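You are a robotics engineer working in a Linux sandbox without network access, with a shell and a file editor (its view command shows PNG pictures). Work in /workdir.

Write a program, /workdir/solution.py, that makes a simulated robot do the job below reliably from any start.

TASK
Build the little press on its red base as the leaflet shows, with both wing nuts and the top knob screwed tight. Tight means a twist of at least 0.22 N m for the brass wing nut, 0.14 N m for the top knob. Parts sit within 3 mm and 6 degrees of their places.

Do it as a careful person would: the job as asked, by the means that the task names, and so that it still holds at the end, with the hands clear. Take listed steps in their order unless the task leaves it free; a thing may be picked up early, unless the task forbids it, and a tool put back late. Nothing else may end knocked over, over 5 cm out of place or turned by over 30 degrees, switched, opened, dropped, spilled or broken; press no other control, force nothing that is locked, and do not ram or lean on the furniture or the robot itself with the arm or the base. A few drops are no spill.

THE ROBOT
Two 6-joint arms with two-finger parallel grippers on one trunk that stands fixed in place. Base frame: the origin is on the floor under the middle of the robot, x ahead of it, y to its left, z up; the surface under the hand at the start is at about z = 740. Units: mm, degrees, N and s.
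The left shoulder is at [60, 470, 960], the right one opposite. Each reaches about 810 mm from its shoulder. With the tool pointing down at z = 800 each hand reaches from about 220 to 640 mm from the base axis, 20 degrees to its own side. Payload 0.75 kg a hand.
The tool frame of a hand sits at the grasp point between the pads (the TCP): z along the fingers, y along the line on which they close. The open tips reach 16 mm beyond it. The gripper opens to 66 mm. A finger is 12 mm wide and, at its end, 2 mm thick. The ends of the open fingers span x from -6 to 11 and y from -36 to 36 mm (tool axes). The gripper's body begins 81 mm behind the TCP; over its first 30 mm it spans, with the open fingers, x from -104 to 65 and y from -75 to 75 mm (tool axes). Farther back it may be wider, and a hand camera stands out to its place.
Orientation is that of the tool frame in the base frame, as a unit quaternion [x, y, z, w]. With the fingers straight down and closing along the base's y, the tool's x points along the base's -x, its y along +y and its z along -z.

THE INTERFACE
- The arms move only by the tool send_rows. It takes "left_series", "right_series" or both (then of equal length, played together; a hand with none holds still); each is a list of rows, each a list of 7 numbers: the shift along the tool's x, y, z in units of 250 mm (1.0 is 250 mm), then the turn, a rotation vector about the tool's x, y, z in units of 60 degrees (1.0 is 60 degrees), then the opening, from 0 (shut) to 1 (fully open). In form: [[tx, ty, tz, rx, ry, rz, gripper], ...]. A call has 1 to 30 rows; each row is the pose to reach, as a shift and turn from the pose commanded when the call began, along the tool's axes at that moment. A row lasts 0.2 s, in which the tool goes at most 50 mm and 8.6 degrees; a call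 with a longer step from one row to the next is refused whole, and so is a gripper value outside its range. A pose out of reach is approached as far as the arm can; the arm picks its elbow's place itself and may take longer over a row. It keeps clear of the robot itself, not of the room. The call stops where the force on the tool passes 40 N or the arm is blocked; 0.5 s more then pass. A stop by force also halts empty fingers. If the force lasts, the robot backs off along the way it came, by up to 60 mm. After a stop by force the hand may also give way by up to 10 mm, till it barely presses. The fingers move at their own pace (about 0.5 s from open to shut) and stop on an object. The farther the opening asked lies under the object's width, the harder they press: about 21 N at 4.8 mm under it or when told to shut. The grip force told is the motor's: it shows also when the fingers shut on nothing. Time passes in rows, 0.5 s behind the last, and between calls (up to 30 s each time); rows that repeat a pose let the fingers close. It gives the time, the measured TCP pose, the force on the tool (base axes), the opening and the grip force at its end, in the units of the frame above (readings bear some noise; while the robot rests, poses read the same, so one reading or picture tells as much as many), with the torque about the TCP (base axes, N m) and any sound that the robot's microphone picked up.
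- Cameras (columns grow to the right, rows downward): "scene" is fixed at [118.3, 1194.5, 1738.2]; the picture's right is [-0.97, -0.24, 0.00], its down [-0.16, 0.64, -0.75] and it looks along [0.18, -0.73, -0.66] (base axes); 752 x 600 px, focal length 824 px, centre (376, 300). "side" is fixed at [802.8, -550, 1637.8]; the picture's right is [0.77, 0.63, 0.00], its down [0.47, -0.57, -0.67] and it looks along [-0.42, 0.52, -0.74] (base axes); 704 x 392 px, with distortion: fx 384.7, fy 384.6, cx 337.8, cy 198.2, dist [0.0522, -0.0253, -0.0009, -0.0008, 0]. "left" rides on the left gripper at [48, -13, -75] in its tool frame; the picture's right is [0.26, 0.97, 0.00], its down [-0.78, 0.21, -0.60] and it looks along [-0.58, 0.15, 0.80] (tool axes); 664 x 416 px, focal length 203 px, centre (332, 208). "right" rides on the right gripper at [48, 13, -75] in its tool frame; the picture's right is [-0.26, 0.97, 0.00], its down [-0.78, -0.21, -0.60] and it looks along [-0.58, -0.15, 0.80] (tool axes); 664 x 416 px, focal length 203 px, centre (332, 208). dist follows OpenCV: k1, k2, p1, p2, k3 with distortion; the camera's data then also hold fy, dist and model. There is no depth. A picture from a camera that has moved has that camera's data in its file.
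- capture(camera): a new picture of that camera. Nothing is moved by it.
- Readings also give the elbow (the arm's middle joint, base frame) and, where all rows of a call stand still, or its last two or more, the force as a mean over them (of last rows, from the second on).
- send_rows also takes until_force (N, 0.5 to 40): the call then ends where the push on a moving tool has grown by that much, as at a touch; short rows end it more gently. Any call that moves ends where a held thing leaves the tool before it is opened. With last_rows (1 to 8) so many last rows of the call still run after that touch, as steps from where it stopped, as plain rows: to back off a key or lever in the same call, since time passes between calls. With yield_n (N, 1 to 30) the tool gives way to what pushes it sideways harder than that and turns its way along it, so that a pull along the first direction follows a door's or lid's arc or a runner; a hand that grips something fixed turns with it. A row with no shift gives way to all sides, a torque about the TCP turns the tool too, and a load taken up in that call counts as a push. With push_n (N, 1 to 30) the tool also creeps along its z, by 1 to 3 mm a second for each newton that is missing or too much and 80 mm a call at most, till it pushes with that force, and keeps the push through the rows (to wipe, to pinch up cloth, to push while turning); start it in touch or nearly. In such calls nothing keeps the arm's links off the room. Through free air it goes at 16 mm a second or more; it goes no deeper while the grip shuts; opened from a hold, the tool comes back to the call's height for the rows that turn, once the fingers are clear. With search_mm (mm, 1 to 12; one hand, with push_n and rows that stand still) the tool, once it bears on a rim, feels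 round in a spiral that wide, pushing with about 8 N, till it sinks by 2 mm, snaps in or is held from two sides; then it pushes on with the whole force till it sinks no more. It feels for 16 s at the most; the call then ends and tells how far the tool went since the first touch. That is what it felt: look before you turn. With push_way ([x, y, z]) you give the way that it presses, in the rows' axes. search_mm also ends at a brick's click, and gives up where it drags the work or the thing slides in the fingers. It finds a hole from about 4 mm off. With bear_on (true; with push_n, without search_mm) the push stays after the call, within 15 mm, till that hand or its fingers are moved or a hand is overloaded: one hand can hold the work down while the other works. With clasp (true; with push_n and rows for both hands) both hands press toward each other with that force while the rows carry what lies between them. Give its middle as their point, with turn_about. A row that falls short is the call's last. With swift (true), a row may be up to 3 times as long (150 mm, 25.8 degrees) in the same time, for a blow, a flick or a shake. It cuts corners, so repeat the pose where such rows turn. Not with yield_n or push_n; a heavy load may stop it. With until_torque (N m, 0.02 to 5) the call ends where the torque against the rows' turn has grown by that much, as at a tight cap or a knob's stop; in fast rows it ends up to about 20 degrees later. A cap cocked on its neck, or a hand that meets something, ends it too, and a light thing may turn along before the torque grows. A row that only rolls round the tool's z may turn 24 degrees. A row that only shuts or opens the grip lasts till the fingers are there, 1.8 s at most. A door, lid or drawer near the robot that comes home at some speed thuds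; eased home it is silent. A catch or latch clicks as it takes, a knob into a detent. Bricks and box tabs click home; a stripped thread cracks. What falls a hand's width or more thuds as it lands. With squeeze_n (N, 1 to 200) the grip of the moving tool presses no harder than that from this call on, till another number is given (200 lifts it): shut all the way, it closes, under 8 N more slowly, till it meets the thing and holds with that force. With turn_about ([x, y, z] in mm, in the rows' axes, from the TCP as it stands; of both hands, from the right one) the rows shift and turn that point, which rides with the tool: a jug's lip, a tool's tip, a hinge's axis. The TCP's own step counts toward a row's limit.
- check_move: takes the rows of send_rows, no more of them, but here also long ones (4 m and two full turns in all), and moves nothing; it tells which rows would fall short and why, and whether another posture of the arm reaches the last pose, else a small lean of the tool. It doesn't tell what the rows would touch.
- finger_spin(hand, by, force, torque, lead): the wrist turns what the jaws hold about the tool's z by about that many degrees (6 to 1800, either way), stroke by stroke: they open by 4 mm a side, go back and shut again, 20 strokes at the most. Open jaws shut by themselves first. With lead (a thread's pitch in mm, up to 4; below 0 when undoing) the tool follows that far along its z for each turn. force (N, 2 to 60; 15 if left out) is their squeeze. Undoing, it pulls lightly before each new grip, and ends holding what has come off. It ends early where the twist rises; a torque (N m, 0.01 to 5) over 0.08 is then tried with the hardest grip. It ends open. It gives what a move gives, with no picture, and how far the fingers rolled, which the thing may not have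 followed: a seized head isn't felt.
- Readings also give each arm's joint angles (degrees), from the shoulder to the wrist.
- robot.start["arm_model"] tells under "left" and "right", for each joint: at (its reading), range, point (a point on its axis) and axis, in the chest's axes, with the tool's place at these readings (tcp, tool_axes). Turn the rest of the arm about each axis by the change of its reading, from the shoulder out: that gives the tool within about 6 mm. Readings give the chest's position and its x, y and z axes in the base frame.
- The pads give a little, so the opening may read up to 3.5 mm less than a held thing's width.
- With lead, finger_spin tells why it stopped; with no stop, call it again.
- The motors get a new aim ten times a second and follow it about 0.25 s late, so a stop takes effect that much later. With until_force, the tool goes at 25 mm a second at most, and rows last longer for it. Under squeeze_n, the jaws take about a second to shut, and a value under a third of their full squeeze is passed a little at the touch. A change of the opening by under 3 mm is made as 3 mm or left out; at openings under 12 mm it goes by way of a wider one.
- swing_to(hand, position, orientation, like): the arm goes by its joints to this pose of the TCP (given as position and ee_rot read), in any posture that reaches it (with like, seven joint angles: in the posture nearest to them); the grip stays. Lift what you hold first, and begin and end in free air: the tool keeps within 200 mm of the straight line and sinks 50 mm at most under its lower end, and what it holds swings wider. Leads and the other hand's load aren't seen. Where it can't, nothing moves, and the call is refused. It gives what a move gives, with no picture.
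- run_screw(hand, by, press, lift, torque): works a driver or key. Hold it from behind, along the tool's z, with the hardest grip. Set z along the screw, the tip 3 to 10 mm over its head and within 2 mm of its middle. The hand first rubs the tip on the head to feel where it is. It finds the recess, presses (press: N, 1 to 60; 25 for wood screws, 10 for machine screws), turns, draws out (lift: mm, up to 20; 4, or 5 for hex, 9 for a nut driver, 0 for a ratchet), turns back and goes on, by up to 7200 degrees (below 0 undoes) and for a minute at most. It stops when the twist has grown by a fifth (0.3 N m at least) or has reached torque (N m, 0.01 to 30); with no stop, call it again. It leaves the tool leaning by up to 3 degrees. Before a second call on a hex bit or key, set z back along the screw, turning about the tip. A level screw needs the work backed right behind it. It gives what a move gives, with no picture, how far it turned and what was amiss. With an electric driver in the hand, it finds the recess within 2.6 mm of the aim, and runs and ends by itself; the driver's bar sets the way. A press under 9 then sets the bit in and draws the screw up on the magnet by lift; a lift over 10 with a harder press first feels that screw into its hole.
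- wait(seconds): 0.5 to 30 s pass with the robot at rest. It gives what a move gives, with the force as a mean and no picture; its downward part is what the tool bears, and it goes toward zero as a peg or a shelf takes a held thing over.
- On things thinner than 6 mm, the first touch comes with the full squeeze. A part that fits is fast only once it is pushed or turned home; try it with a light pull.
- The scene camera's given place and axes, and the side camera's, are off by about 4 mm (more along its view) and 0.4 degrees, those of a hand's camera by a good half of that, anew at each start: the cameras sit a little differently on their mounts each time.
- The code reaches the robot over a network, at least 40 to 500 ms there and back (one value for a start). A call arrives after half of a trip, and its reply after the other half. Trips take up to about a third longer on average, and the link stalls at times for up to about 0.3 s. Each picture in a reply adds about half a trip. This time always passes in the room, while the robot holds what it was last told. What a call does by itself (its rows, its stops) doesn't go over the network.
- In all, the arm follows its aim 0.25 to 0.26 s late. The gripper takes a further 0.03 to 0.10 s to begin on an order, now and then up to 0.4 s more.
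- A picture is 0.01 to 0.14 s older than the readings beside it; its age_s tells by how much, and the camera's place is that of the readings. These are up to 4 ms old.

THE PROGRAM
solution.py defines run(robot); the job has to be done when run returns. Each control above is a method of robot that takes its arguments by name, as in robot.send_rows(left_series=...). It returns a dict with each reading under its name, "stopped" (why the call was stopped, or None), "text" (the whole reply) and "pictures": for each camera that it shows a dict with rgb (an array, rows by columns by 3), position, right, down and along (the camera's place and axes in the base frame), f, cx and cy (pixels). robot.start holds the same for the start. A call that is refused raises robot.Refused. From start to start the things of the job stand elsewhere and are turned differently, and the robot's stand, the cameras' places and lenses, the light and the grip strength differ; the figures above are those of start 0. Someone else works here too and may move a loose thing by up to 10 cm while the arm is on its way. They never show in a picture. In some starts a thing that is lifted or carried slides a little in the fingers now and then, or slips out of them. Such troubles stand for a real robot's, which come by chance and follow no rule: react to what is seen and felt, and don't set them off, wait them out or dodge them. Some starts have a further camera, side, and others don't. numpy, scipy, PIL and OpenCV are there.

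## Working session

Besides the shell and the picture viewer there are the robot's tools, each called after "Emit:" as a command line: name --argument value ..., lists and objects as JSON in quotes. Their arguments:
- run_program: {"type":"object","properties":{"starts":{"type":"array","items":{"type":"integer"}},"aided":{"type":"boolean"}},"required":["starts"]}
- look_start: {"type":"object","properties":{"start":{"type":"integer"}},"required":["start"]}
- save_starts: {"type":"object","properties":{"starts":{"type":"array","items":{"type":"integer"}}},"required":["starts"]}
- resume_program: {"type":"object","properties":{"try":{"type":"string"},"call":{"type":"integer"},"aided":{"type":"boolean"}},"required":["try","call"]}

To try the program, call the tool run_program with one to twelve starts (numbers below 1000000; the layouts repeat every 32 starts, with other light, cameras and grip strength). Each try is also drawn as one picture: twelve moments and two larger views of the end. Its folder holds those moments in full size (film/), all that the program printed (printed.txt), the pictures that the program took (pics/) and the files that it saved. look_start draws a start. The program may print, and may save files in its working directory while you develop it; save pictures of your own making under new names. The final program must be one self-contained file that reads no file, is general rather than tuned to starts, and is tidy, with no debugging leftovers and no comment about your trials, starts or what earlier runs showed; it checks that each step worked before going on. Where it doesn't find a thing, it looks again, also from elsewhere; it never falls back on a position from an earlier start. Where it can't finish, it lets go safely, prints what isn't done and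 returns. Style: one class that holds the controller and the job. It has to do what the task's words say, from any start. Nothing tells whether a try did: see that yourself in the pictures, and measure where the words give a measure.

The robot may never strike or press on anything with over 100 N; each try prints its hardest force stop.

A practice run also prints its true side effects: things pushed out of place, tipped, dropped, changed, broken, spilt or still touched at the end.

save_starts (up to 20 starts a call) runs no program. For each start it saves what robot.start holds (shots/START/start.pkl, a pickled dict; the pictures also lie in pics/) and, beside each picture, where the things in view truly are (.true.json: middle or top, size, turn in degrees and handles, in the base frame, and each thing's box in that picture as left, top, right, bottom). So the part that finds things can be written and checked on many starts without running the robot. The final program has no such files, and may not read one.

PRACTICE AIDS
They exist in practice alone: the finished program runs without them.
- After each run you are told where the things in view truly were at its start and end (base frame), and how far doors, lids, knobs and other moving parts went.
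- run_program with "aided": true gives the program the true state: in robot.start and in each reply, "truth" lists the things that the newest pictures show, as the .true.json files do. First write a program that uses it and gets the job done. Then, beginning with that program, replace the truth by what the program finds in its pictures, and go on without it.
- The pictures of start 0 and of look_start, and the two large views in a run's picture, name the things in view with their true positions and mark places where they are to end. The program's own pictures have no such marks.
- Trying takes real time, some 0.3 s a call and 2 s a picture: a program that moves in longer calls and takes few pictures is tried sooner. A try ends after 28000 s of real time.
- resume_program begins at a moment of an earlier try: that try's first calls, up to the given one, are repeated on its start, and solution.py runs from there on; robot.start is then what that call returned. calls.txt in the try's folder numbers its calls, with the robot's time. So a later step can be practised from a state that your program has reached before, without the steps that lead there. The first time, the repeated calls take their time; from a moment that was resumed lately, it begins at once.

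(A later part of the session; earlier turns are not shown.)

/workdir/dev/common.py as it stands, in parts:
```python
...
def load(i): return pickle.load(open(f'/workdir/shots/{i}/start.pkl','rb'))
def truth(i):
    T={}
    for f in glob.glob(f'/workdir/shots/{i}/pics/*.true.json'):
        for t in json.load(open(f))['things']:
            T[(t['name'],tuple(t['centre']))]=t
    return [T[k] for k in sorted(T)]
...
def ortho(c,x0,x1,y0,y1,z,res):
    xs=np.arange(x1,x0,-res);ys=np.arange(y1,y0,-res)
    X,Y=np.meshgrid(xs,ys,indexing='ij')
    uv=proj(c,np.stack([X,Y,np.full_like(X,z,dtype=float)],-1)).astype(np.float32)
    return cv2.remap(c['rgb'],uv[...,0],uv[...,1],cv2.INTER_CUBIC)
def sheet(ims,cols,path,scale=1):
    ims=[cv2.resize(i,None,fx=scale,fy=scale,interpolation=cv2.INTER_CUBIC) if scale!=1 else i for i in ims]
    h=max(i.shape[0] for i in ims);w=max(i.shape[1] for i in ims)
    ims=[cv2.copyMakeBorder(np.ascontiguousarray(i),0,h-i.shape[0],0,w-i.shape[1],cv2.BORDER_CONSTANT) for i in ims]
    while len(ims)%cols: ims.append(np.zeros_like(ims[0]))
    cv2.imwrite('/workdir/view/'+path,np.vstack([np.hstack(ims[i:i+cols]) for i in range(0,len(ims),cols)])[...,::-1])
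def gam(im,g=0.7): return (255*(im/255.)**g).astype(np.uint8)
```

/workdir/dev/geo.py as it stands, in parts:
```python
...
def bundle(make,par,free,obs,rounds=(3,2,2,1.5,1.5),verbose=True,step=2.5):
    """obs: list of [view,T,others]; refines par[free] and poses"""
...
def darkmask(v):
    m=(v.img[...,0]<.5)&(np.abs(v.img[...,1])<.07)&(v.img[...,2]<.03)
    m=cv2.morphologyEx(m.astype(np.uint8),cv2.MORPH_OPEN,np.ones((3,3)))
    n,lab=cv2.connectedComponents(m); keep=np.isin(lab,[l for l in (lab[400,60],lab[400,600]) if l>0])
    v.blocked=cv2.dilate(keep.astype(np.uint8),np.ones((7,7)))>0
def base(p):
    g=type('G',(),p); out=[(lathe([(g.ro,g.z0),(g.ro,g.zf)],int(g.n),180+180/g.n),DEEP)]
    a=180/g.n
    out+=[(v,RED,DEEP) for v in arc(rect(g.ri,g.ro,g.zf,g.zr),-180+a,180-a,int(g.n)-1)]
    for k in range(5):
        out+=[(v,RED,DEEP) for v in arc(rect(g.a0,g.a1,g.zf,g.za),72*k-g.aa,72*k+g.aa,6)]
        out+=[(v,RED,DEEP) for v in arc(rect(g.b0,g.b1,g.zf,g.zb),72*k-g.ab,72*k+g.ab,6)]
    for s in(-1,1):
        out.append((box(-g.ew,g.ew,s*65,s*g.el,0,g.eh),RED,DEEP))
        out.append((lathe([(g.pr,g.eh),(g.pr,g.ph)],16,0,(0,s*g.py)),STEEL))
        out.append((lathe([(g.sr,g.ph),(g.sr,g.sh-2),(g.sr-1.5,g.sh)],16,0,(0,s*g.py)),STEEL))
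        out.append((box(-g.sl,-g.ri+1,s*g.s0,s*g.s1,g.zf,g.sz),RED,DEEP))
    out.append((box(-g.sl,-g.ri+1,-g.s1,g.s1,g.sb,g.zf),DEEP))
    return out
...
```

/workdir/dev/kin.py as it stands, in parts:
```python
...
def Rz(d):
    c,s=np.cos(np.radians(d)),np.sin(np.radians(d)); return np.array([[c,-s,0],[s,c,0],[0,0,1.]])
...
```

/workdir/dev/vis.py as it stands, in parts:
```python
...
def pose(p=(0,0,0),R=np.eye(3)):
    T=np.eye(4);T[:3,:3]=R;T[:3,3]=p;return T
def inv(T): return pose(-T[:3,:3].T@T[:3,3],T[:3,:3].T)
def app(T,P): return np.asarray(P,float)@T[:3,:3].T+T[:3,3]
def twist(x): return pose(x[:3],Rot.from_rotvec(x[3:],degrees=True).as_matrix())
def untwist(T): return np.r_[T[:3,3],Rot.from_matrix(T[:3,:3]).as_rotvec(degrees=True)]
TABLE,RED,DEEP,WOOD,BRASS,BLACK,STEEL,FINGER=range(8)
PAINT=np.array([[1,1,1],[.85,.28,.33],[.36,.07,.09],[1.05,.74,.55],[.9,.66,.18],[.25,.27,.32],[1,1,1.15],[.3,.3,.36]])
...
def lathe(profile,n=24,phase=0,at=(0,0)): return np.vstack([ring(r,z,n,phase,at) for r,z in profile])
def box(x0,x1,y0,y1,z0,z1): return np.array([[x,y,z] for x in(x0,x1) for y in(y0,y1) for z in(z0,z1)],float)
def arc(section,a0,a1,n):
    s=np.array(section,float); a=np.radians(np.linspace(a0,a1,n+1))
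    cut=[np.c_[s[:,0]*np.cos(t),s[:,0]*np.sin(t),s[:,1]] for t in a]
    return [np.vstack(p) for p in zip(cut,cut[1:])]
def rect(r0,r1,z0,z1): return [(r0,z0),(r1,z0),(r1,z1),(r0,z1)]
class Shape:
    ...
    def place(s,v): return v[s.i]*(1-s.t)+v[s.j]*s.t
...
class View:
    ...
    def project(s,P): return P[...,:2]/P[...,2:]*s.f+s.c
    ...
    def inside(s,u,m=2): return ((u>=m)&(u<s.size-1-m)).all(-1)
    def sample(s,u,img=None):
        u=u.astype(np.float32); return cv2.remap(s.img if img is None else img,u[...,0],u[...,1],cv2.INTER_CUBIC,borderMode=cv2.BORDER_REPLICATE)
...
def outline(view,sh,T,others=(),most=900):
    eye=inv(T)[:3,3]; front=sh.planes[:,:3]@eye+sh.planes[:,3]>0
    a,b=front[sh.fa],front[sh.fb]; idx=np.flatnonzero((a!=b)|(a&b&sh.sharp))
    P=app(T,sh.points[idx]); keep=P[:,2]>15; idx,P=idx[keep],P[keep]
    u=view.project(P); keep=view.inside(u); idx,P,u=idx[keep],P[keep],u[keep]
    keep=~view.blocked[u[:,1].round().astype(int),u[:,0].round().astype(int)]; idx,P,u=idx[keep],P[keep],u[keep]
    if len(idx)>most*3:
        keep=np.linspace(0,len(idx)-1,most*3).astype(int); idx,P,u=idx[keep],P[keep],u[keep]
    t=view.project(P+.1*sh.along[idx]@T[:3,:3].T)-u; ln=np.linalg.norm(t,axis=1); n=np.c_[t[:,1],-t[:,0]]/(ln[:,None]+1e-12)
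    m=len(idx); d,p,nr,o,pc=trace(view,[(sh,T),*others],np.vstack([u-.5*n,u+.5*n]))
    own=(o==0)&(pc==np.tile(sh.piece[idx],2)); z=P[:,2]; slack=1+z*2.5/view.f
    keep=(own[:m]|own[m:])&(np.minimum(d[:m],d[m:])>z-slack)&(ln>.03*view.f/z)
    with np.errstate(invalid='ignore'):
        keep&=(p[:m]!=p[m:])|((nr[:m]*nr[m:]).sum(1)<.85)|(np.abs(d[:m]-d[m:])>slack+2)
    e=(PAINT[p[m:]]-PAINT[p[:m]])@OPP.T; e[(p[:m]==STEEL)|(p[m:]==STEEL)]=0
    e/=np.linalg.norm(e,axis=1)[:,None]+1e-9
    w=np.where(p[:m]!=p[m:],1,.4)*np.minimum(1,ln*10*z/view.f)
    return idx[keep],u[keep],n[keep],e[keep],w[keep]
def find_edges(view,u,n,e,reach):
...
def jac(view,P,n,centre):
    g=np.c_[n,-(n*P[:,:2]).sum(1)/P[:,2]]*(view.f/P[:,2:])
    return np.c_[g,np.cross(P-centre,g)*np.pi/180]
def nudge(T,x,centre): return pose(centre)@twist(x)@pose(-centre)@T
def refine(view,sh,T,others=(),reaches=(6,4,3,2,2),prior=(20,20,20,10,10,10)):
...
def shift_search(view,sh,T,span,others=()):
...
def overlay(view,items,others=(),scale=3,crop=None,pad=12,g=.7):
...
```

View /workdir/view/a.png

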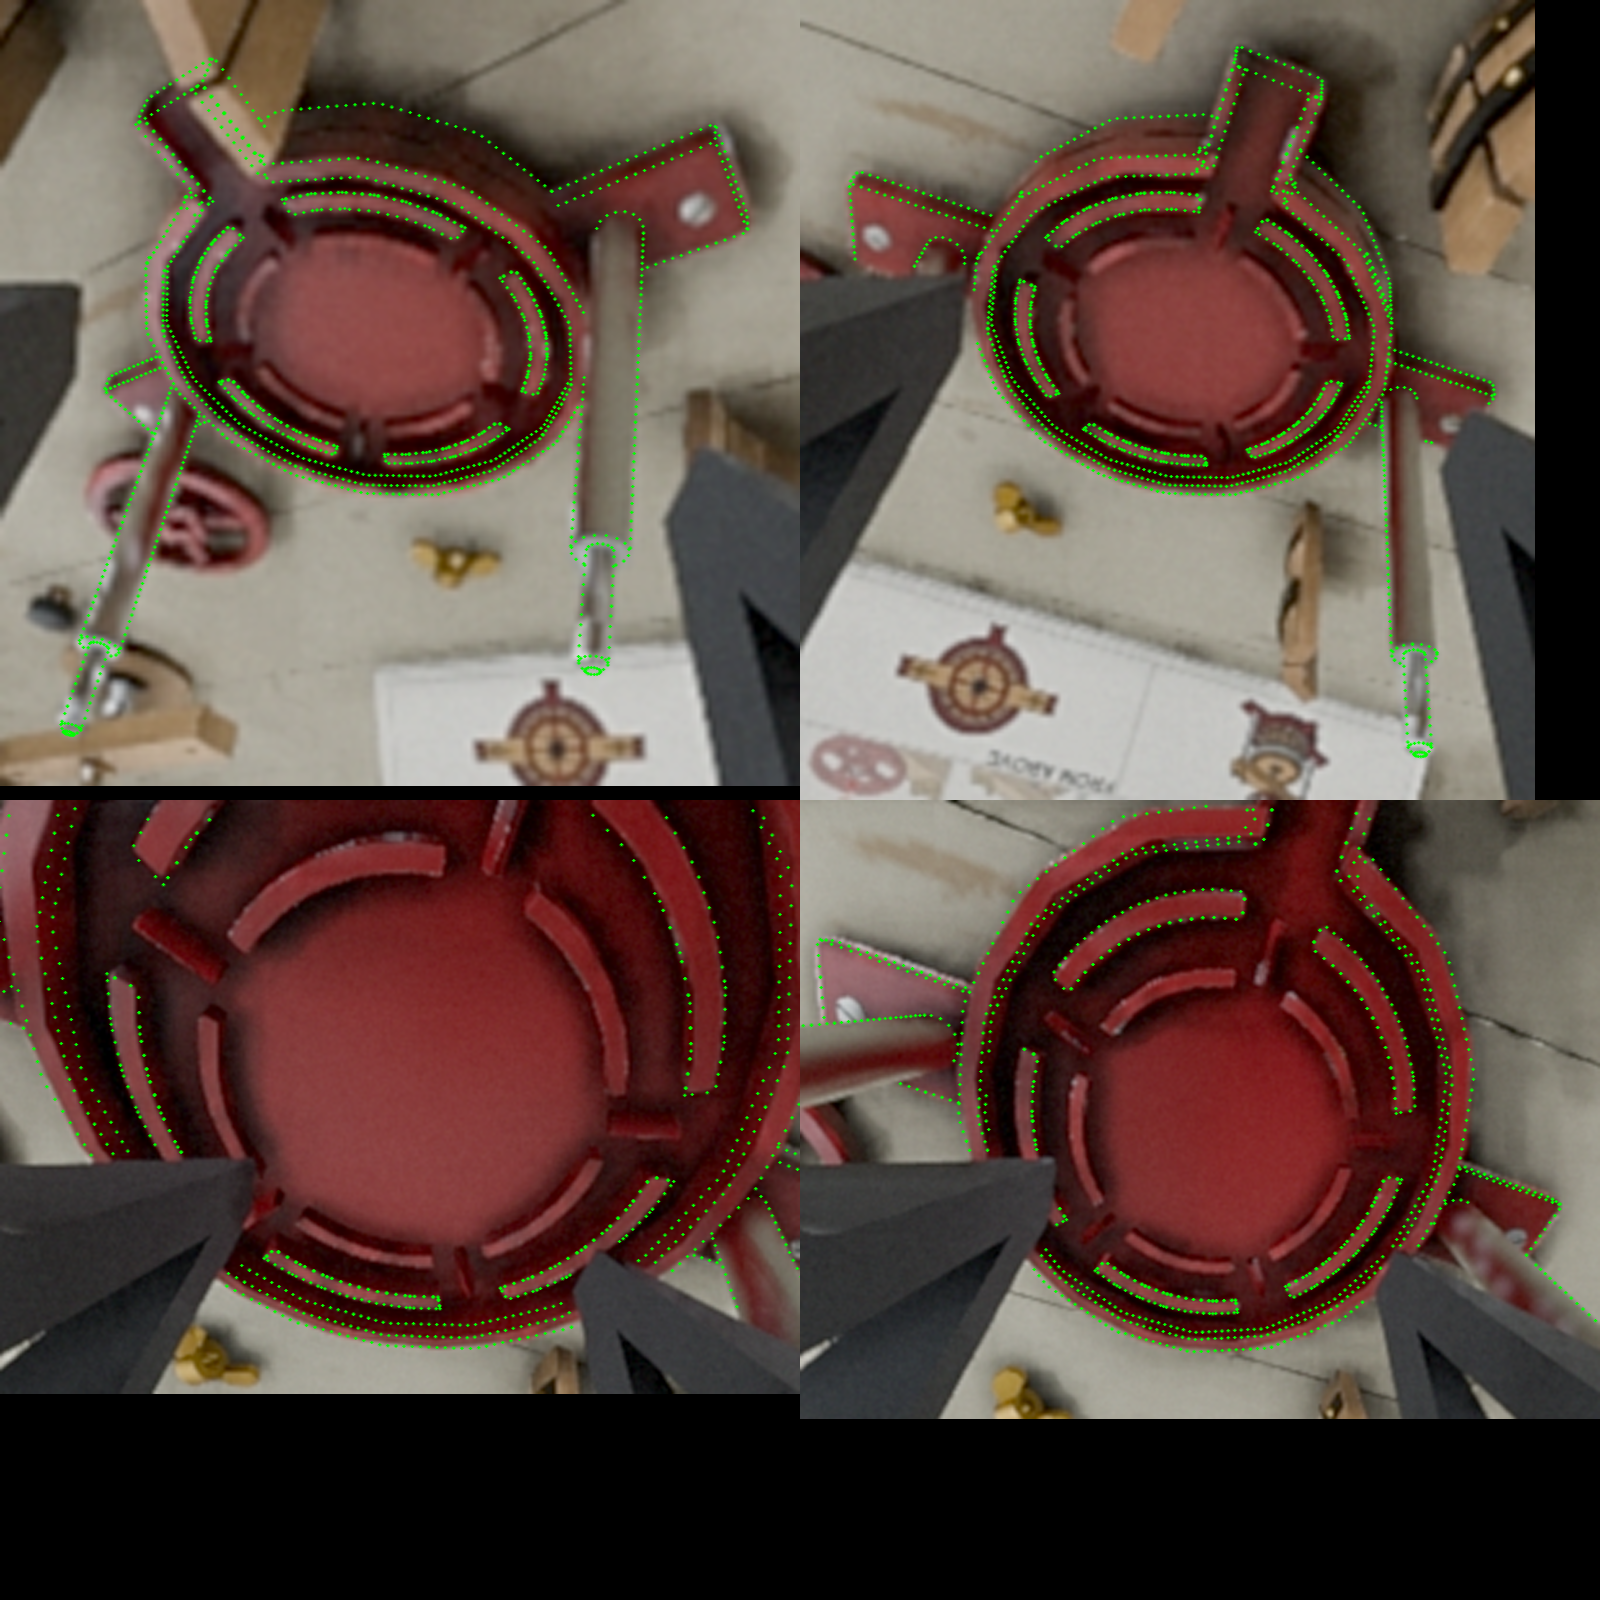

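```bash
cd /workdir/dev && cat > t3.py <<'EOF'
from geo import *
obs,p=pickle.load(open('obs_base2.pkl','rb'))
ims=[]
for i,z in ((15,23.7),(6,23.7),(7,19)):
    v,T,_=obs[i]
    a,r=np.meshgrid(np.radians(np.arange(-180,180,.25)),np.arange(80,34,-.2))
    u=v.project(app(T,np.stack([r*np.cos(a),r*np.sin(a),np.full_like(r,z)],-1)))
    o=gam(v.sample(u,v.rgb)); o[::3,::80]=255; o[::50,::4]=255
    ims.append(o)
sheet(ims,1,'a.png')
EOF
python3 t3.py
```

```text
(no output)
```

View /workdir/view/a.png

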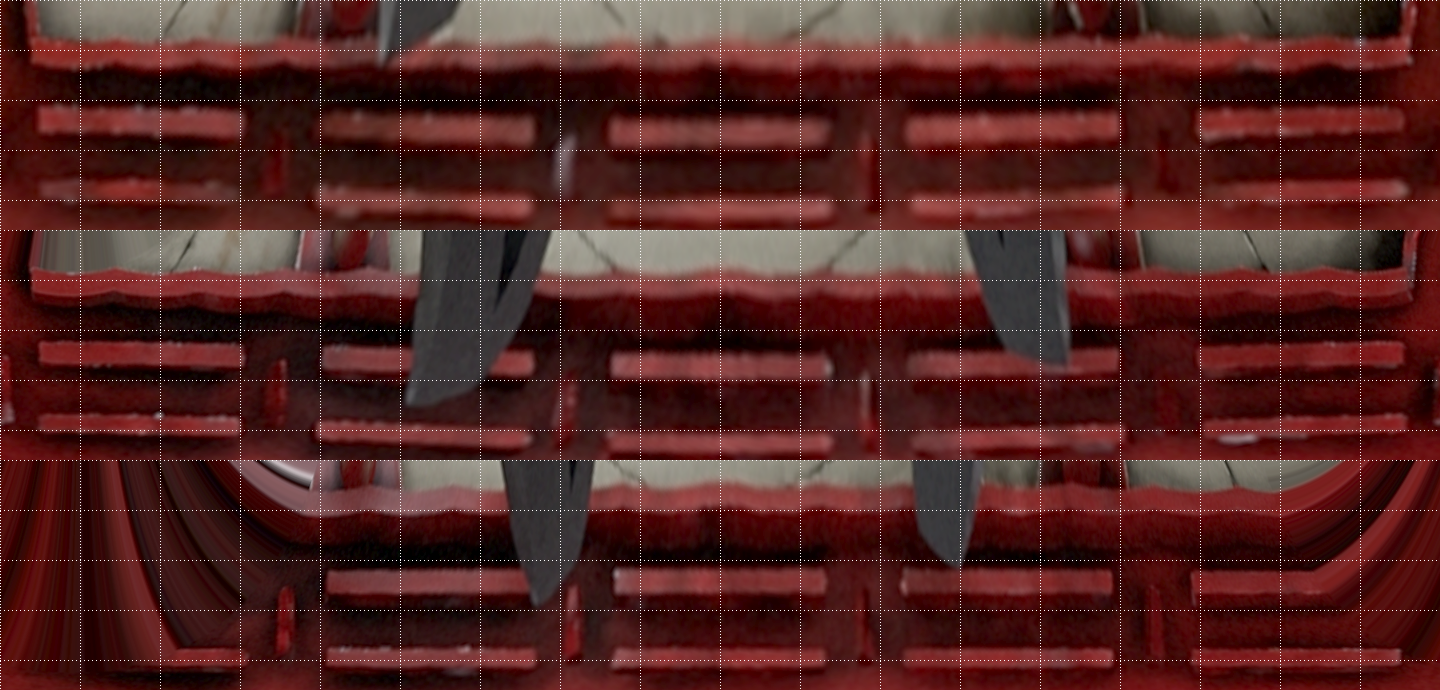

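```bash
cd /workdir/dev && python3 - <<'EOF'
s=open('vis.py').read()
s=s.replace("    e=(PAINT[p[m:]]","    keep&=(p[:m]!=DEEP)|(p[m:]!=DEEP)\n    e=(PAINT[p[m:]]")
open('vis.py','w').write(s)
s=open('geo.py').read()
s=s.replace("out=[(lathe([(g.ro,g.z0),(g.ro,g.zf)],int(g.n),180+180/g.n),DEEP)]","out=[(lathe([(g.rf,g.z0),(g.rf,g.zf)],32),DEEP)]")
s=s.replace("-180+a,180-a,int(g.n)-1)","-g.ra,g.ra,16)")
s+='''
def stave(p):
    g=type('G',(),p); out=[]
    for a in(-g.da,0,g.da):
        sec=[(g.r0,0),(g.r1,0),(g.r1,g.zc),(g.rc,80),(g.ri,80),(g.r0,g.zi)]
        out.append((np.array([[r,y,z] for r,z in sec for y in(-g.w,g.w)])@Rz(a).T,WOOD))
    for z0,z1 in((g.b0,g.b1),(g.b2,g.b3)):
        out+=[(v,BLACK) for v in arc(rect(g.r1-1,g.rb,z0,z1),-g.ba,g.ba,8)]
    return [(v-[49,0,0],*m) for v,*m in out]
SP=dict(da=24,r0=45,r1=53,zc=72,rc=49,ri=45.5,zi=78,w=9.3,b0=16,b1=26,b2=48,b3=58,rb=56,ba=32)
def beam(p):
    g=type('G',(),p)
    out=[(lathe([(g.dr,0),(g.dr,g.dh)],32),WOOD),(box(-g.l,g.l,-g.w,g.w,g.z0,g.z1),WOOD),(lathe([(g.cr,g.dh),(g.cr,g.ch)],20),BLACK),
         (lathe([(g.sr,g.ch),(g.sr,g.k0)],16),STEEL),(lathe([(g.nr,g.z1),(g.nr,g.nh)],20),BRASS),(lathe([(g.kr,g.k0),(g.kr,g.k1)],20),STEEL),
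         (box(-g.q,g.q,-g.q,g.q,g.k1,g.q1),STEEL),(lathe([(g.tr,g.q1),(g.tr,g.t1)],12),STEEL)]
    out+=[(lathe([(g.hr,g.z1-1),(g.hr,g.z1+.05)],16,0,(s*g.hx,0)),BLACK) for s in(-1,1)]
    return out
MP=dict(dr=43,dh=12,l=105,w=15,z0=52,z1=72,cr=12,ch=20,sr=6,k0=88,k1=91,nr=12,nh=76,kr=9,q=5,q1=104,tr=3,t1=115,hr=4.5,hx=86)
def wheel(p):
    g=type('G',(),p)
    out=[(v,RED) for v in arc([(g.ri,0),(g.ro,0),(g.ro,g.zo),(g.rt,g.h),(g.ri,g.h)],0,360,24)]
    for k in range(4):
        out+=[(box(g.q,g.hb,-g.hb,g.hb,0,g.hh)@Rz(90*k).T,RED),(box(g.hb,g.ri+1,-g.sw,g.sw,g.s0,g.s1)@Rz(90*k).T,RED)]
    return out
WP=dict(ri=35,ro=45,zo=9,rt=43,h=12,q=5.5,hb=11,hh=12,sw=3.5,s0=2,s1=9)
def nut(p):
    g=type('G',(),p)
    out=[(lathe([(g.r,0),(g.r1,g.h)],20),BRASS)]
    w=[(g.x0,g.z0),(g.x1,g.z1),(g.x2,g.z2),(g.x3,g.z3),(g.x4,g.z4),(g.x5,g.z5),(g.x6,g.z6)]
    out+=[(np.array([[s*x,y,z] for x,z in w for y in(-g.t,g.t)]),BRASS) for s in(-1,1)]
    return out
NP=dict(r=9,r1=9,h=13,t=2,x0=8,z0=2,x1=16,z1=5,x2=21,z2=12,x3=21,z3=19,x4=18,z4=23,x5=13,z5=22,x6=8,z6=13)
def knob(p):
    g=type('G',(),p)
    return [(lathe([(g.r,g.z0),(g.r,22)],24),BLACK),(lathe([(g.s,0),(g.s,g.z0)],16),BRASS)]
KP=dict(r=13.6,z0=10,s=7)
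def hoop(p):
    g=type('G',(),p)
    return [(v,STEEL) for v in arc([(g.rb,0),(g.ro,0),(g.ro,g.h),(g.ri,g.h)],0,360,40)]
HP=dict(ri=56,rb=56,ro=59.5,h=16)
def plate(p):
    g=type('G',(),p)
    return [(lathe([(g.r,0),(g.r,g.h)],40),STEEL),(lathe([(g.s,g.h),(g.s,g.z0)],16),STEEL),(lathe([(g.k,g.z0),(g.k,g.z1)],20),STEEL)]
PP=dict(r=40,h=2,s=4,z0=14,k=7,z1=27)
'''
open('geo.py','w').write(s)
EOF
cat > t2.py <<'EOF'
from geo import *
np.set_printoptions(suppress=True,linewidth=200)
obs,p=pickle.load(open('obs_base2.pkl','rb'))
p.update(zf=11,za=19,zb=19,a0=39,a1=42.5,rf=72,ra=172.3)
sh=Shape(base(p))
for o in obs: o[1]=refine(o[0],sh,o[1])[0]
free=[k for k in p if k not in('n','z0','ro','zf')]
sh=bundle(base,p,free,obs,rounds=(3,3,2,2),verbose=False)
for o in obs: o[1]=refine(o[0],sh,o[1])[0]
sh=bundle(base,p,free,obs,rounds=(2,2,1.5))
for v,T,_ in obs: print(untwist(v.T@T).round(1), round(refine(v,sh,T,reaches=(2,))[1],2))
pickle.dump((obs,p),open('obs_base3.pkl','wb'))
res=[]
for i in range(20):
    s=load(i)
    for cam in('scene','side'):
        v=View(s['pictures'][cam])
        o=ortho(s['pictures'][cam],300,600,-250,250,760,1).astype(float)
        m=((o[...,0]>1.35*o[...,1])&(o[...,2]>0.75*o[...,1])&(o[...,0]>25)).astype(np.float32)
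        k=np.zeros((151,151),np.float32);cv2.circle(k,(75,75),72,1,-1)
        r=cv2.filter2D(m,-1,k/k.sum(),borderType=cv2.BORDER_CONSTANT); a,b=np.unravel_index(r.argmax(),r.shape)
        T,sc=max((shift_search(v,sh,inv(v.T)@pose([600-a,250-b,740],Rz(y)),15) for y in(-8,0,8)),key=lambda t:t[1])
        T,q,_=refine(v,sh,T,reaches=(4,3,2,2)); W=v.T@T
        d=W[:3,3]-v.T[:3,3]; k=(740-v.T[2,3])/d[2]
        if q>.45: print(i,cam,untwist(W).round(1),round(q,2),round(k,4)); res.append(k)
print(np.median(res),np.std(res))
EOF
python3 t2.py
```

```text
ri=67.71(0.05) zr=23.76(0.18) a0=39.72(0.05) a1=43.56(0.04) za=17.01(0.19) aa=26.10(0.12) b0=53.69(0.05) b1=58.90(0.04) zb=19.16(0.18) ab=26.25(0.09) ew=15.31(0.06) el=117.46(0.11) eh=7.71(0.22) pr=6.72(0.04) py=85.94(0.09) ph=118.24(0.27) sr=3.20(0.08) sh=148.88(0.27) sl=94.82(0.15) s0=8.92(0.12) s1=12.06(0.13) sz=19.91(0.31) sb=7.17(0.37) rf=71.35(0.17) ra=172.48(0.16)
[416.5  63.9 746.1   3.1  -2.1  -2.5] 0.75
[421.9  67.6 742.5   3.4  -2.1  -2. ] 0.72
[406.8  57.3 741.3   2.9  -2.2  -3.6] 0.66
[415.4  48.7 752.9   2.3  -2.6  -2.9] 0.71
[400.2  67.2 730.    3.2  -1.2  -4. ] 0.66
[402.1  32.9 752.6   1.4  -2.   -4.2] 0.58
[410.9  54.8 742.4   2.9  -2.   -3.2] 0.72
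[410.5  55.5 740.8   3.   -1.8  -2.9] 0.7
[410.5  50.3 742.7   2.9  -1.9  -3.3] 0.64
[409.4  43.7 746.6  -1.8  -1.1  -6.6] 0.45
[415.9  54.1 756.3  -1.1  -1.8   1.6] 0.59
[402.3  34.8 737.8  -2.5  -0.5   2.9] 0.6
[401.   54.1 747.7  -1.3  -1.5   2.8] 0.5
[417.5  64.6 746.2   3.2  -2.2  -2.2] 0.74
[415.4  61.8 744.8   3.   -2.1  -2.7] 0.76
[414.5  58.8 745.6   3.   -2.3  -2.5] 0.79
[411.7  56.3 742.5   3.   -2.   -3. ] 0.74
[407.5  57.9 741.    3.1  -2.2  -3.6] 0.72
0 scene [399.5  72.8 775.2  -0.3   0.3   0.1] 0.68 1.0366
0 side [423.8  34.6 772.6  -0.1  -0.1  -0.1] 0.63 1.0376
1 scene [411.8 -32.3 769.3  -0.1  -0.4   0.5] 0.77 1.0396
1 side [402.4 -73.5 760.2  -0.2   0.    0.1] 0.75 1.027
2 scene [467.7   7.2 765.7  -0.1  -0.2   0.3] 0.78 1.0291
2 side [445.5 -28.4 770.5   0.1   0.    0.1] 0.55 1.0213
3 scene [457.4 -72.6 764.2  -0.1  -0.1  -0. ] 0.79 1.028
3 side [462.8 -30.6 768.    0.2   0.1  -0.1] 0.69 1.0326
4 scene [457.3   4.9 773.4  -0.3   0.   -0.1] 0.76 1.0279
4 side [463.2  28.5 761.4   0.2  -0.6   0.4] 0.63 1.0277
5 scene [449.3 -27.3 764.2  -0.2   0.3   0.2] 0.76 1.0335
5 side [459.8 -79.8 764.9  -0.2  -0.   -0.4] 0.71 1.0329
6 scene [450.4  79.7 763.2   0.    0.2   0.1] 0.71 1.028
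6 side [455.5  26.  758.3   0.   -0.1   0.2] 0.68 1.0275
7 scene [473.6  18.1 763.9   0.4  -0.5  -0.2] 0.75 1.0296
7 side [457.4  21.2 769.7   0.2   0.   -0.4] 0.51 1.0284
8 scene [393.9 -75.6 771.5   0.    0.3   0.2] 0.8 1.0315
9 side [417.8 -69.2 769.6  -0.3   0.2  -0.1] 0.63 1.0315
10 scene [419.1 -74.5 768.3   0.1  -0.2  -0.4] 0.74 1.0412
10 side [410.7 -23.5 766.7   0.    0.2   0.2] 0.61 1.0309
11 scene [ 398.9 -169.1  771.7    0.3    0.2   -0.1] 0.71 1.034
11 side [ 418.7 -167.1  759.    -0.     0.2   -0. ] 0.68 1.0273
12 scene [425.2  80.3 776.4   0.2   0.1   0.2] 0.8 1.0284
12 side [442.1 126.2 779.9  -0.3   0.4  -0.1] 0.67 1.0295
13 scene [411.5  11.7 769.2  -0.4  -0.   -0. ] 0.73 1.0423
13 side [444.7 -35.2 710.2  -1.6  -2.1  -0.3] 0.49 0.9791
14 scene [513.7  -3.7 771.4   0.5  -0.4   0.1] 0.75 1.0327
14 side [526.9  21.6 773.2   0.1  -0.2  -0. ] 0.72 1.029
15 scene [ 404.1 -172.4  769.2   -0.3    0.1   -0.2] 0.78 1.0309
15 side [ 416.2 -169.8  753.1   -0.4    0.2    0.2] 0.58 1.0172
16 scene [495.   66.3 772.7   0.1   0.1  -0.1] 0.77 1.0351
16 side [517.2  35.1 763.3  -0.1   0.   -0.1] 0.67 1.0247
17 scene [407.5  73.7 762.3   0.2   0.3   0.3] 0.76 1.0286
17 side [419.1  42.3 765.6   0.    0.    0.1] 0.68 1.0281
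18 scene [460.2 -19.8 760.4   0.    0.1  -0.2] 0.79 1.0258
18 side [455.6  22.4 769.9  -0.1  -0.1  -0.1] 0.62 1.0383
19 scene [424.   28.9 762.8  -0.3  -0.4  -0.1] 0.75 1.0238
19 side [406.7  34.1 756.5   1.2  -0.1  -0.1] 0.51 1.0108
1.0290418961990018 0.010121125524219853
```

```bash
cd /workdir/dev && cat >> geo.py <<'EOF'
BP=dict(n=16,ro=75,ri=69.6,z0=0,zf=12,zr=24.4,a0=40.9,a1=44.7,za=17.5,aa=26.1,b0=55.2,b1=60.5,zb=19.7,ab=26.2,ew=15.8,el=120.5,eh=8,pr=6.9,py=88.2,ph=121.5,sr=3.3,sh=153,sl=97.4,s0=9.2,s1=12.4,sz=20.4,sb=7.4,rf=73.3,ra=172.5)
def logs(*names):
    return [r for n in names for r in pickle.load(open(f'/workdir/runs/{n}/log.pkl','rb'))]
def tpose(t):
    c=np.array(t['centre'],float); R=Rz(t['yaw'])
    if 'nut' in t['name']:
        R=R@Rx(t['tilt']); return pose(c-R@[0,0,11.5],R)
    c[2]=t['foot_top_z'][0]
    return pose(c,R)
EOF
cat > t4.py <<'EOF'
from geo import *
np.set_printoptions(suppress=True,linewidth=200)
L=logs('005_start0','004_start0'); TR=truth(0)
views=[]
for r in L:
    v=View(r['pictures'][r['cam']]); 
    if r['cam']!='scene': darkmask(v); views.append(v)
out={}
for name,make,par in [('stave',stave,SP),('beam',beam,MP),('wheel',wheel,WP),('nut',nut,NP),('knob',knob,KP),('hoop',hoop,HP),('plate',plate,PP)]:
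    sh=Shape(make(par),2); cand=[]
    for t in TR:
        if name not in t['name']: continue
        for v in views:
            T=inv(v.T)@tpose(t); c=app(T,sh.verts.mean(0)); u=v.project(c)
            if c[2]>30 and v.inside(u,20) and u[1]<230 and not v.blocked[int(u[1]),int(u[0])]: cand.append((np.linalg.norm(c),v,T))
    cand.sort(key=lambda t:t[0]); obs=[]
    for d,v,T in cand[:9]:
        T,s=shift_search(v,sh,T,21); T,q,_=refine(v,sh,T,prior=(5,5,5,1,1,1)); obs.append([v,T,()])
        print(name,round(d),round(s,2),round(q,2),end=' | ')
    print(); out[name]=obs
pickle.dump(out,open('obs_parts.pkl','wb'))
ims=[]
for name,make,par in [('stave',stave,SP),('beam',beam,MP),('wheel',wheel,WP),('nut',nut,NP)]:
    sh=Shape(make(par),2); ims+=[overlay(v,[(sh,T)],scale=380,pad=6) for v,T,_ in out[name][:5]]
sheet(ims,5,'a.png')
EOF
python3 t4.py
```

```text
stave 152 0.39 0.48 | stave 153 0.45 0.49 | stave 159 0.31 0.22 | stave 160 0.33 0.44 | stave 162 0.47 0.43 | stave 169 0.2 0.2 | stave 182 0.27 0.38 | stave 199 0.29 0.3 | stave 202 0.33 0.25 | 
beam 168 0.29 0.23 | beam 170 0.49 0.43 | beam 176 0.37 0.41 | beam 197 0.4 0.39 | beam 526 0.39 0.52 | beam 546 0.36 0.48 | beam 553 0.5 0.6 | beam 566 0.39 0.54 | beam 575 0.5 0.55 | 
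wheel 131 0.55 0.4 | wheel 154 0.5 0.34 | wheel 168 0.38 0.38 | wheel 176 0.41 0.33 | wheel 191 0.37 0.36 | wheel 228 0.17 0.16 | wheel 297 0.48 0.43 | wheel 325 0.61 0.43 | wheel 341 0.45 0.45 | 
nut 116 0.68 0.58 | nut 116 0.73 0.6 | nut 122 0.64 0.59 | nut 123 0.64 0.56 | nut 124 0.63 0.43 | nut 211 0.57 0.6 | nut 237 0.71 0.69 | nut 250 0.72 0.63 | nut 269 0.77 0.63 | 
knob 118 0.74 0.58 | knob 127 0.66 0.53 | knob 183 0.64 0.49 | knob 234 0.79 0.66 | knob 386 0.52 0.42 | knob 492 0.4 0.29 | knob 515 0.82 0.73 | knob 525 0.49 0.39 | knob 532 0.79 0.7 | 
hoop 174 0.6 0.75 | hoop 205 0.61 0.75 | hoop 494 0.37 0.43 | hoop 512 0.32 0.47 | hoop 604 0.46 0.7 | 
plate 128 0.33 0.59 | plate 200 0.36 0.57 | plate 200 0.38 0.48 | plate 201 0.38 0.47 | plate 201 0.38 0.47 | plate 202 0.37 0.45 | plate 276 0.23 0.6 | plate 289 0.33 0.65 | plate 299 0.31 0.65 | 
```

View /workdir/view/a.png

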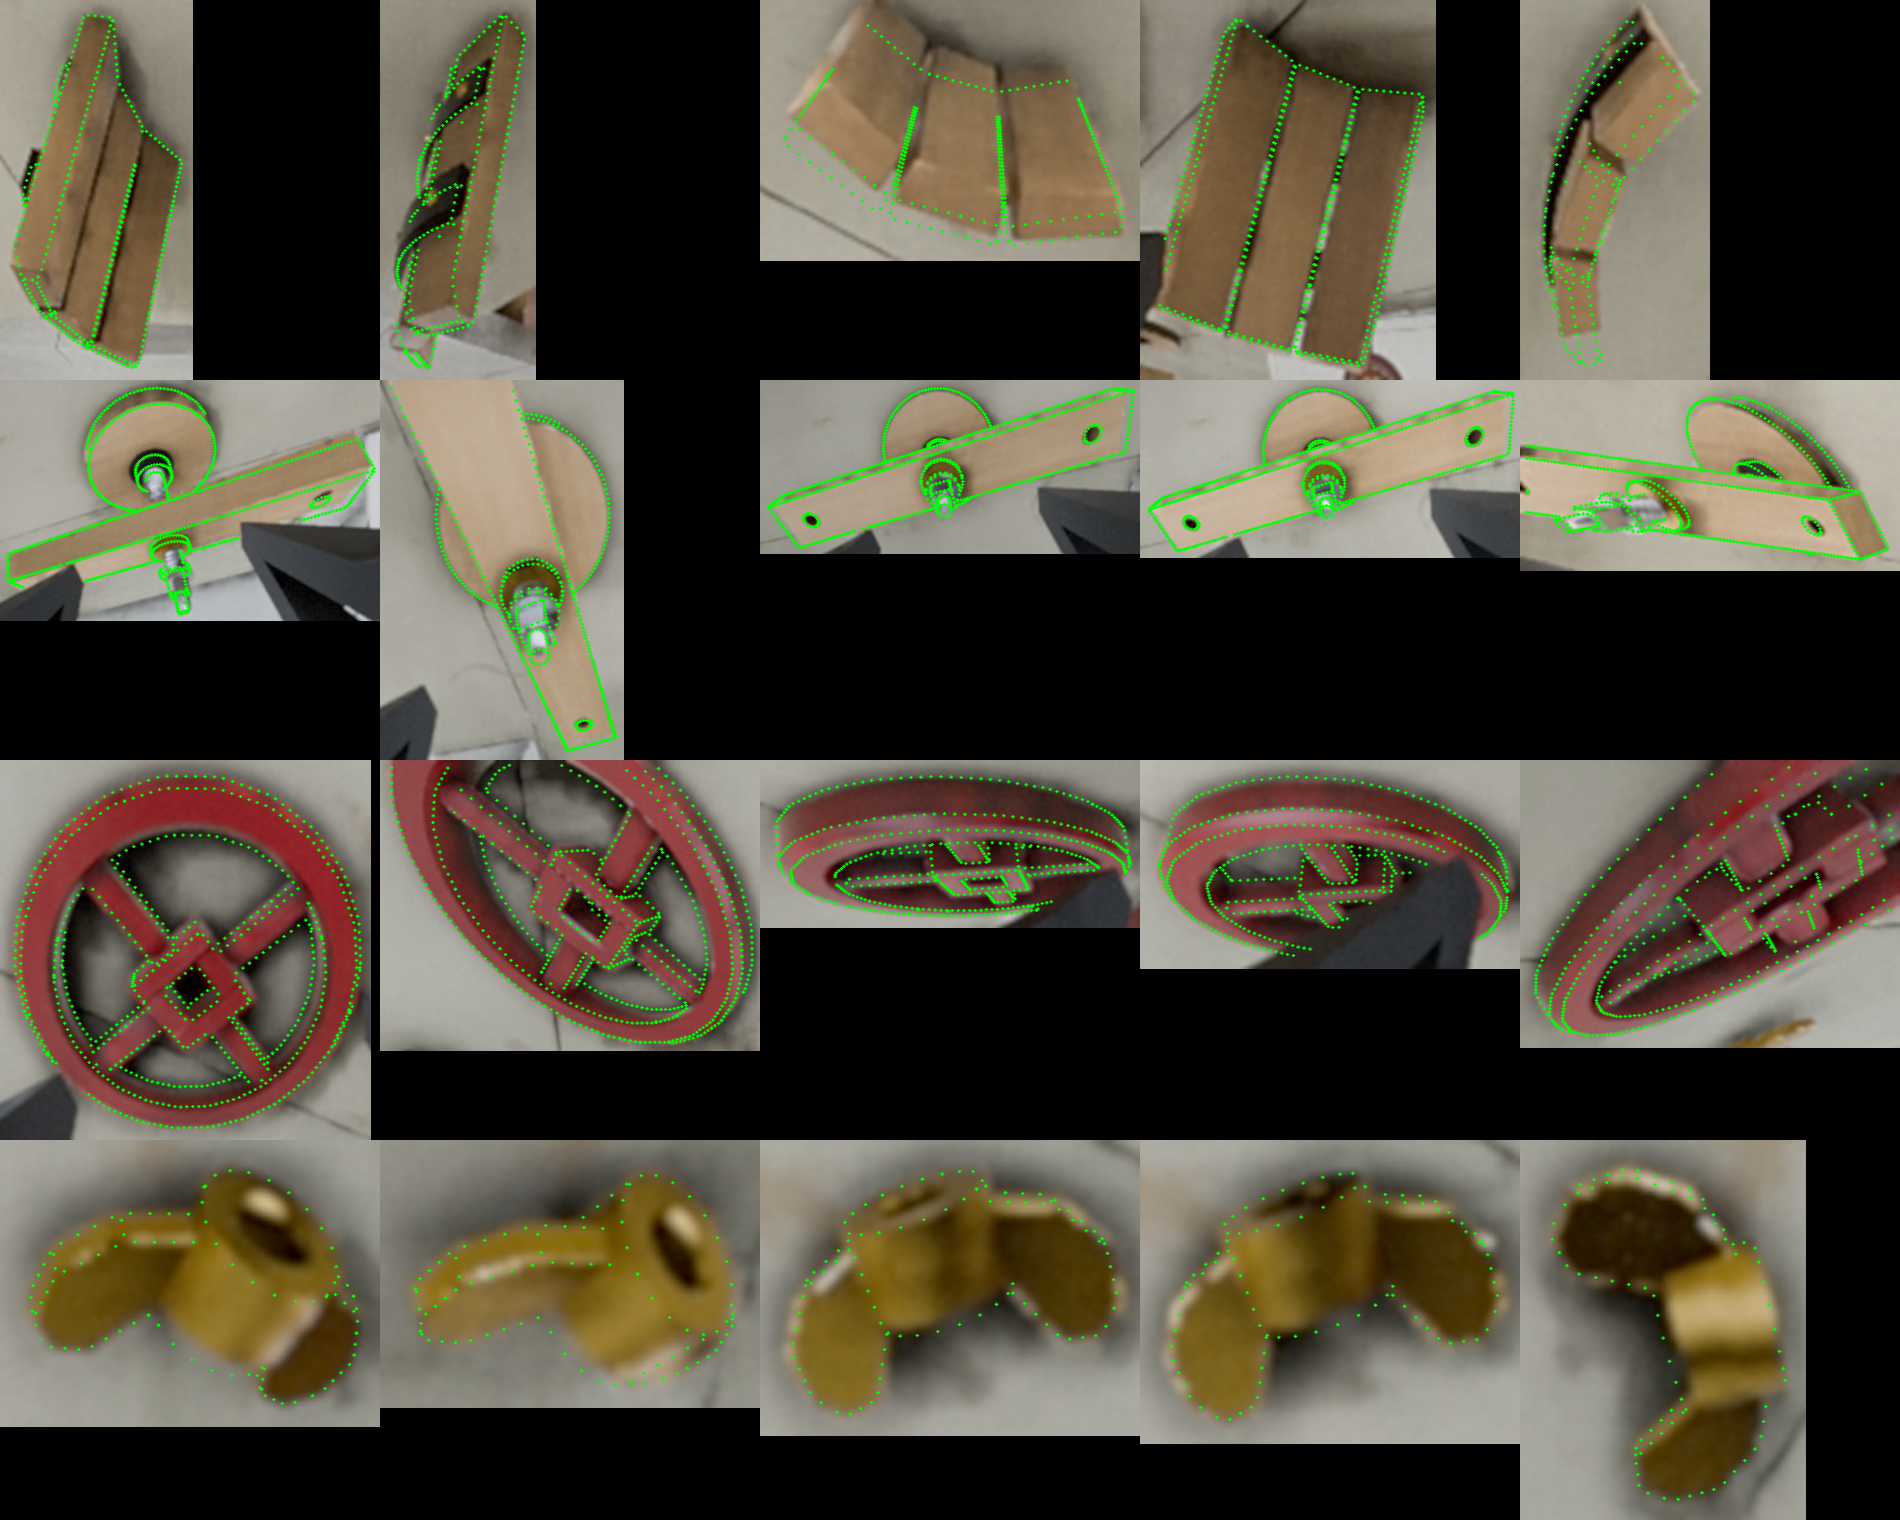

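```bash
cd /workdir/dev && cat > joint.py <<'EOF'
from geo import *
import time
np.set_printoptions(suppress=True,linewidth=200)
MAKE=dict(base=base,stave=stave,beam=beam,wheel=wheel,nut=nut,knob=knob,hoop=hoop,plate=plate)
def kind(n): return [k for k in MAKE if k in n][0]
def seen(v,C,objs,shapes):
    out=[]
    for j,(k,W) in enumerate(objs):
        T=inv(C)@W; P=app(T,shapes[k].verts)
        if (P[:,2]>15).any() and v.inside(v.project(P[P[:,2]>15])).any(): out.append((j,shapes[k],T))
    return out
def scene_edges(v,C,objs,shapes,reach,most=500):
    S=seen(v,C,objs,shapes); out=[]
    for j,sh,T in S:
        idx,u,n,e,w=outline(v,sh,T,[(s,t) for i,s,t in S if i!=j],most)
        if len(idx)<5: continue
        d,q=find_edges(v,u,n,e,reach); P=app(T,sh.points[idx])
        w=w*np.minimum(1,2*v.f/P[:,2])
        out.append((j,T,idx,P,n,d,w,q))
    return out
def fit_camera(v,C,objs,shapes,reaches):
    for reach in reaches:
        E=scene_edges(v,C,objs,shapes,reach,200)
        if not E: return C,0,np.eye(6)
        P,n,d,w,q=[np.concatenate([e[k] for e in E]) for k in(3,4,5,6,7)]; J=jac(v,P,n,np.zeros(3)); x=np.zeros(6)
        for it in range(8):
            r=d-J@x; W=w*q/(1+(r/(.3*reach))**2)**2; H=J.T@(J*W[:,None])+np.diag(1/np.array([8,8,8,3,3,3.])**2); x=np.linalg.solve(H,J.T@(W*d))
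        C=C@inv(twist(x))
    return C,(w*q*np.exp(-.5*(r/.7)**2)).sum()/w.sum(),H
def joint(views,Cs,objs,W0,par,free,reach):
    shapes={k:Shape(MAKE[k](par[k]),2) for k in MAKE}; col={}; dP={}; N=0
    for k in MAKE:
        col[k]=N+np.arange(len(free[k])); N+=len(free[k]); sh=shapes[k]
        dP[k]=np.array([(sh.place(np.vstack([p[0] for p in MAKE[k]({**par[k],a:par[k][a]+.01})]))-sh.points)/.01 for a in free[k]])
    n0=N; N+=3*len(objs); n1=N; N+=6*len(views); data=[]
    for i,(v,C) in enumerate(zip(views,Cs)):
        for j,T,idx,P,n,d,w,q in scene_edges(v,C,objs,shapes,reach):
            k=objs[j][0]; J=jac(v,P,n,np.zeros(3)); G=np.einsum('knj,nj->nk',dP[k][:,idx]@T[:3,:3].T,J[:,:3])
            Jo=jac(v,P,n,T[:3,3]); Jo=np.c_[Jo[:,:3]@C[:3,:3].T,Jo[:,3:]@C[:3,:3].T][:,[0,1,5]]
            data.append((np.r_[col[k],n0+3*j+np.arange(3),n1+6*i+np.arange(6)],np.c_[G,Jo,J],d,w*q))
    pw=np.r_[np.full(n0,1/1.),np.concatenate([[1e-3]*3 if k=='base' else [20,20,20] for k,_ in objs]),np.tile([.02,.02,.02,.2,.2,.2],len(views))]
    x0=np.zeros(N)
    for j,(k,W) in enumerate(objs): x0[n0+3*j:n0+3*j+3]=np.r_[W0[j][:2,3]-W[:2,3],untwist(pose(R=W0[j][:3,:3]@W[:3,:3].T))[5]]
    x=np.zeros(N)
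    for it in range(8):
        H=np.diag(pw); g=pw*x0
        for ix,A,d,w in data:
            r=d-A@x[ix]; W=w/(1+(r/(.3*reach))**2)**2; H[np.ix_(ix,ix)]+=A.T@(A*W[:,None]); g[ix]+=A.T@(W*d)
        x=np.linalg.solve(H,g)
    for k in MAKE:
        for a,dx in zip(free[k],x[col[k]]): par[k][a]=round(float(par[k][a]+dx),2)
    for j,(k,W) in enumerate(objs):
        a=x[n0+3*j:n0+3*j+3]; objs[j]=(k,nudge(W,np.array([a[0],a[1],0,0,0,a[2]]),W[:3,3].copy()))
    for i in range(len(views)): Cs[i]=Cs[i]@inv(twist(x[n1+6*i:n1+6*i+6]))
def handviews(L):
    out=[]
    for r in L:
        if r['cam'] in('left','right'):
            v=View(r['pictures'][r['cam']]); darkmask(v); v.r={k:x for k,x in r.items() if k!='pictures'}; out.append(v)
    return out
def first_camera(v,objs,shapes):
    best=[]
    S=sorted(seen(v,v.T,objs,shapes),key=lambda s:-np.ptp(s[1].verts,axis=0).max()/np.linalg.norm(s[2][:3,3]))[:3]
    for j,sh,T in S:
        T2,s=shift_search(v,sh,T,24); C=objs[j][1]@inv(T2); best.append(fit_camera(v,C,objs,shapes,(10,6,4,2))[:2])
    return max(best,key=lambda b:b[1]) if best else (v.T,0)
EOF
cat > t5.py <<'EOF'
from joint import *
par=dict(base=BP,stave=dict(SP,r0=46,r1=54,ri=47,rc=50,rb=57,b0=15,b1=25,b2=46,b3=56),beam=MP,wheel=WP,nut=dict(NP,h=12),knob=KP,hoop=HP,plate=PP)
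par={k:dict(p) for k,p in par.items()}
shapes={k:Shape(MAKE[k](par[k]),2) for k in MAKE}
objs=[('base',pose([411,38,740]))]+[(kind(t['name']),tpose(t)) for t in truth(0)]
objs[0]=('base',pose([409,54,740]))
views=handviews(logs('005_start0','004_start0')); Cs=[];V=[]
t=time.time()
for i,v in enumerate(views):
    C,q=first_camera(v,objs,shapes); print(i,v.r['tag'],round(q,2),end=' | ')
    if q>.25: Cs.append(C);V.append(v)
print(time.time()-t)
pickle.dump((V,Cs,objs,par),open('joint0.pkl','wb'))
EOF
python3 t5.py
cat > t6.py <<'EOF'
from joint import *
V,Cs,objs,par=pickle.load(open('joint0.pkl','rb')); W0=[W for k,W in objs]
fix=dict(base=('n','z0','zf'),stave=(),beam=(),wheel=(),nut=(),knob=(),hoop=(),plate=())
free={k:[a for a in par[k] if a not in fix[k]] for k in MAKE}
for reach in (5,4,3,3,2.5,2,2,2,1.5,1.5): joint(V,Cs,objs,W0,par,free,reach)
for k in par: print(k,par[k])
print(untwist(objs[0][1]))
pickle.dump((V,Cs,objs,par),open('joint1.pkl','wb'))
EOF
time python3 t6.py
```

```text
0 base 0.47 | 1 base 0.44 | 2 base 0.26 | 3 base 0.3 | 4 base 0.42 | 5 base 0.25 | 6 stud 0.28 | 7 stud 0.47 | 8 base 0.44 | 9 base 0.28 | 10 base 0.22 | 11 plate 0.51 | 12 stave 0.51 | 13 stave 0.43 | 14 stave 0.48 | 15 stave 0.5 | 16 stave 0.35 | 17 leaflet 0 | 18 fingers 0.7 | 19 fingers 0.71 | 20 fingers 0.7 | 21 fingers 0.71 | 22 fingers 0.7 | 23 hoop 0.43 | 24 nut 0.34 | 25 nut 0.39 | 26 nut 0.43 | 27 spindle 0.41 | 28 spindle 0.42 | 29 base 0.31 | 30 base 0.36 | 31 base 0.44 | 32 base 0.38 | 33 base 0.48 | 34 base 0.43 | 35 base 0.47 | 36 base 0.46 | 37 base 0.47 | 38 base 0.44 | 39 base 0.43 | 40 base 0.23 | 41 leaflet 0.49 | 42 plate 0.24 | 43 plate 0.3 | 44 stave 0.27 | 45 stave 0.44 | 46 stave 0.44 | 47 stave 0.33 | 48 hoop 0.34 | 49 nut 0.33 | 50 nut 0.4 | 51 wheel 0.32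 | 52 knob 0.39 | 53 knob 0.44 | 54 beam 0.38 | 55 beam 0.35 | 63.71522092819214
base {'n': 16, 'ro': 74.83, 'ri': 69.48, 'z0': 0, 'zf': 12, 'zr': 26.25, 'a0': 40.71, 'a1': 44.68, 'za': 19.33, 'aa': 26.12, 'b0': 55.1, 'b1': 60.45, 'zb': 21.53, 'ab': 26.26, 'ew': 15.69, 'el': 120.17, 'eh': 9.94, 'pr': 7.01, 'py': 87.89, 'ph': 123.73, 'sr': 3.26, 'sh': 154.91, 'sl': 97.45, 's0': 9.2, 's1': 12.45, 'sz': 22.19, 'sb': 9.93, 'rf': 72.38, 'ra': 172.51}
stave {'da': 21.89, 'r0': 47.42, 'r1': 55.11, 'zc': 74.04, 'rc': 54.35, 'ri': 46.51, 'zi': 79.06, 'w': 8.76, 'b0': 17.26, 'b1': 24.58, 'b2': 46.65, 'b3': 57.6, 'rb': 58.68, 'ba': 30.94}
beam {'dr': 43.33, 'dh': 11.48, 'l': 104.85, 'w': 15.88, 'z0': 50.29, 'z1': 71.5, 'cr': 14.83, 'ch': 17.59, 'sr': 6.56, 'k0': 92.45, 'k1': 92.4, 'nr': 10.96, 'nh': 72.0, 'kr': 8.67, 'q': 4.64, 'q1': 106.43, 'tr': 2.39, 't1': 114.1, 'hr': 3.96, 'hx': 88.31}
wheel {'ri': 37.1, 'ro': 44.98, 'zo': 8.8, 'rt': 43.34, 'h': 11.09, 'q': 4.94, 'hb': 11.95, 'hh': 11.11, 'sw': 2.81, 's0': 2.81, 's1': 7.98}
nut {'r': 8.5, 'r1': 8.08, 'h': 11.26, 't': 1.49, 'x0': 7.34, 'z0': 1.05, 'x1': 16.59, 'z1': 6.5, 'x2': 20.26, 'z2': 11.37, 'x3': 20.78, 'z3': 18.22, 'x4': 17.26, 'z4': 22.32, 'x5': 12.56, 'z5': 21.64, 'x6': 8.07, 'z6': 15.16}
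knob {'r': 12.96, 'z0': 11.52, 's': 7.06}
hoop {'ri': 56.44, 'rb': 58.95, 'ro': 59.69, 'h': 15.59}
plate {'r': 40.77, 'h': 0.09, 's': 3.82, 'z0': 10.18, 'k': 7.91, 'z1': 23.45}
[409.97770598  50.15073016 740.           0.           0.          -0.01173824]
real	1m8.286s
user	2m1.911s
sys	0m7.689s
```

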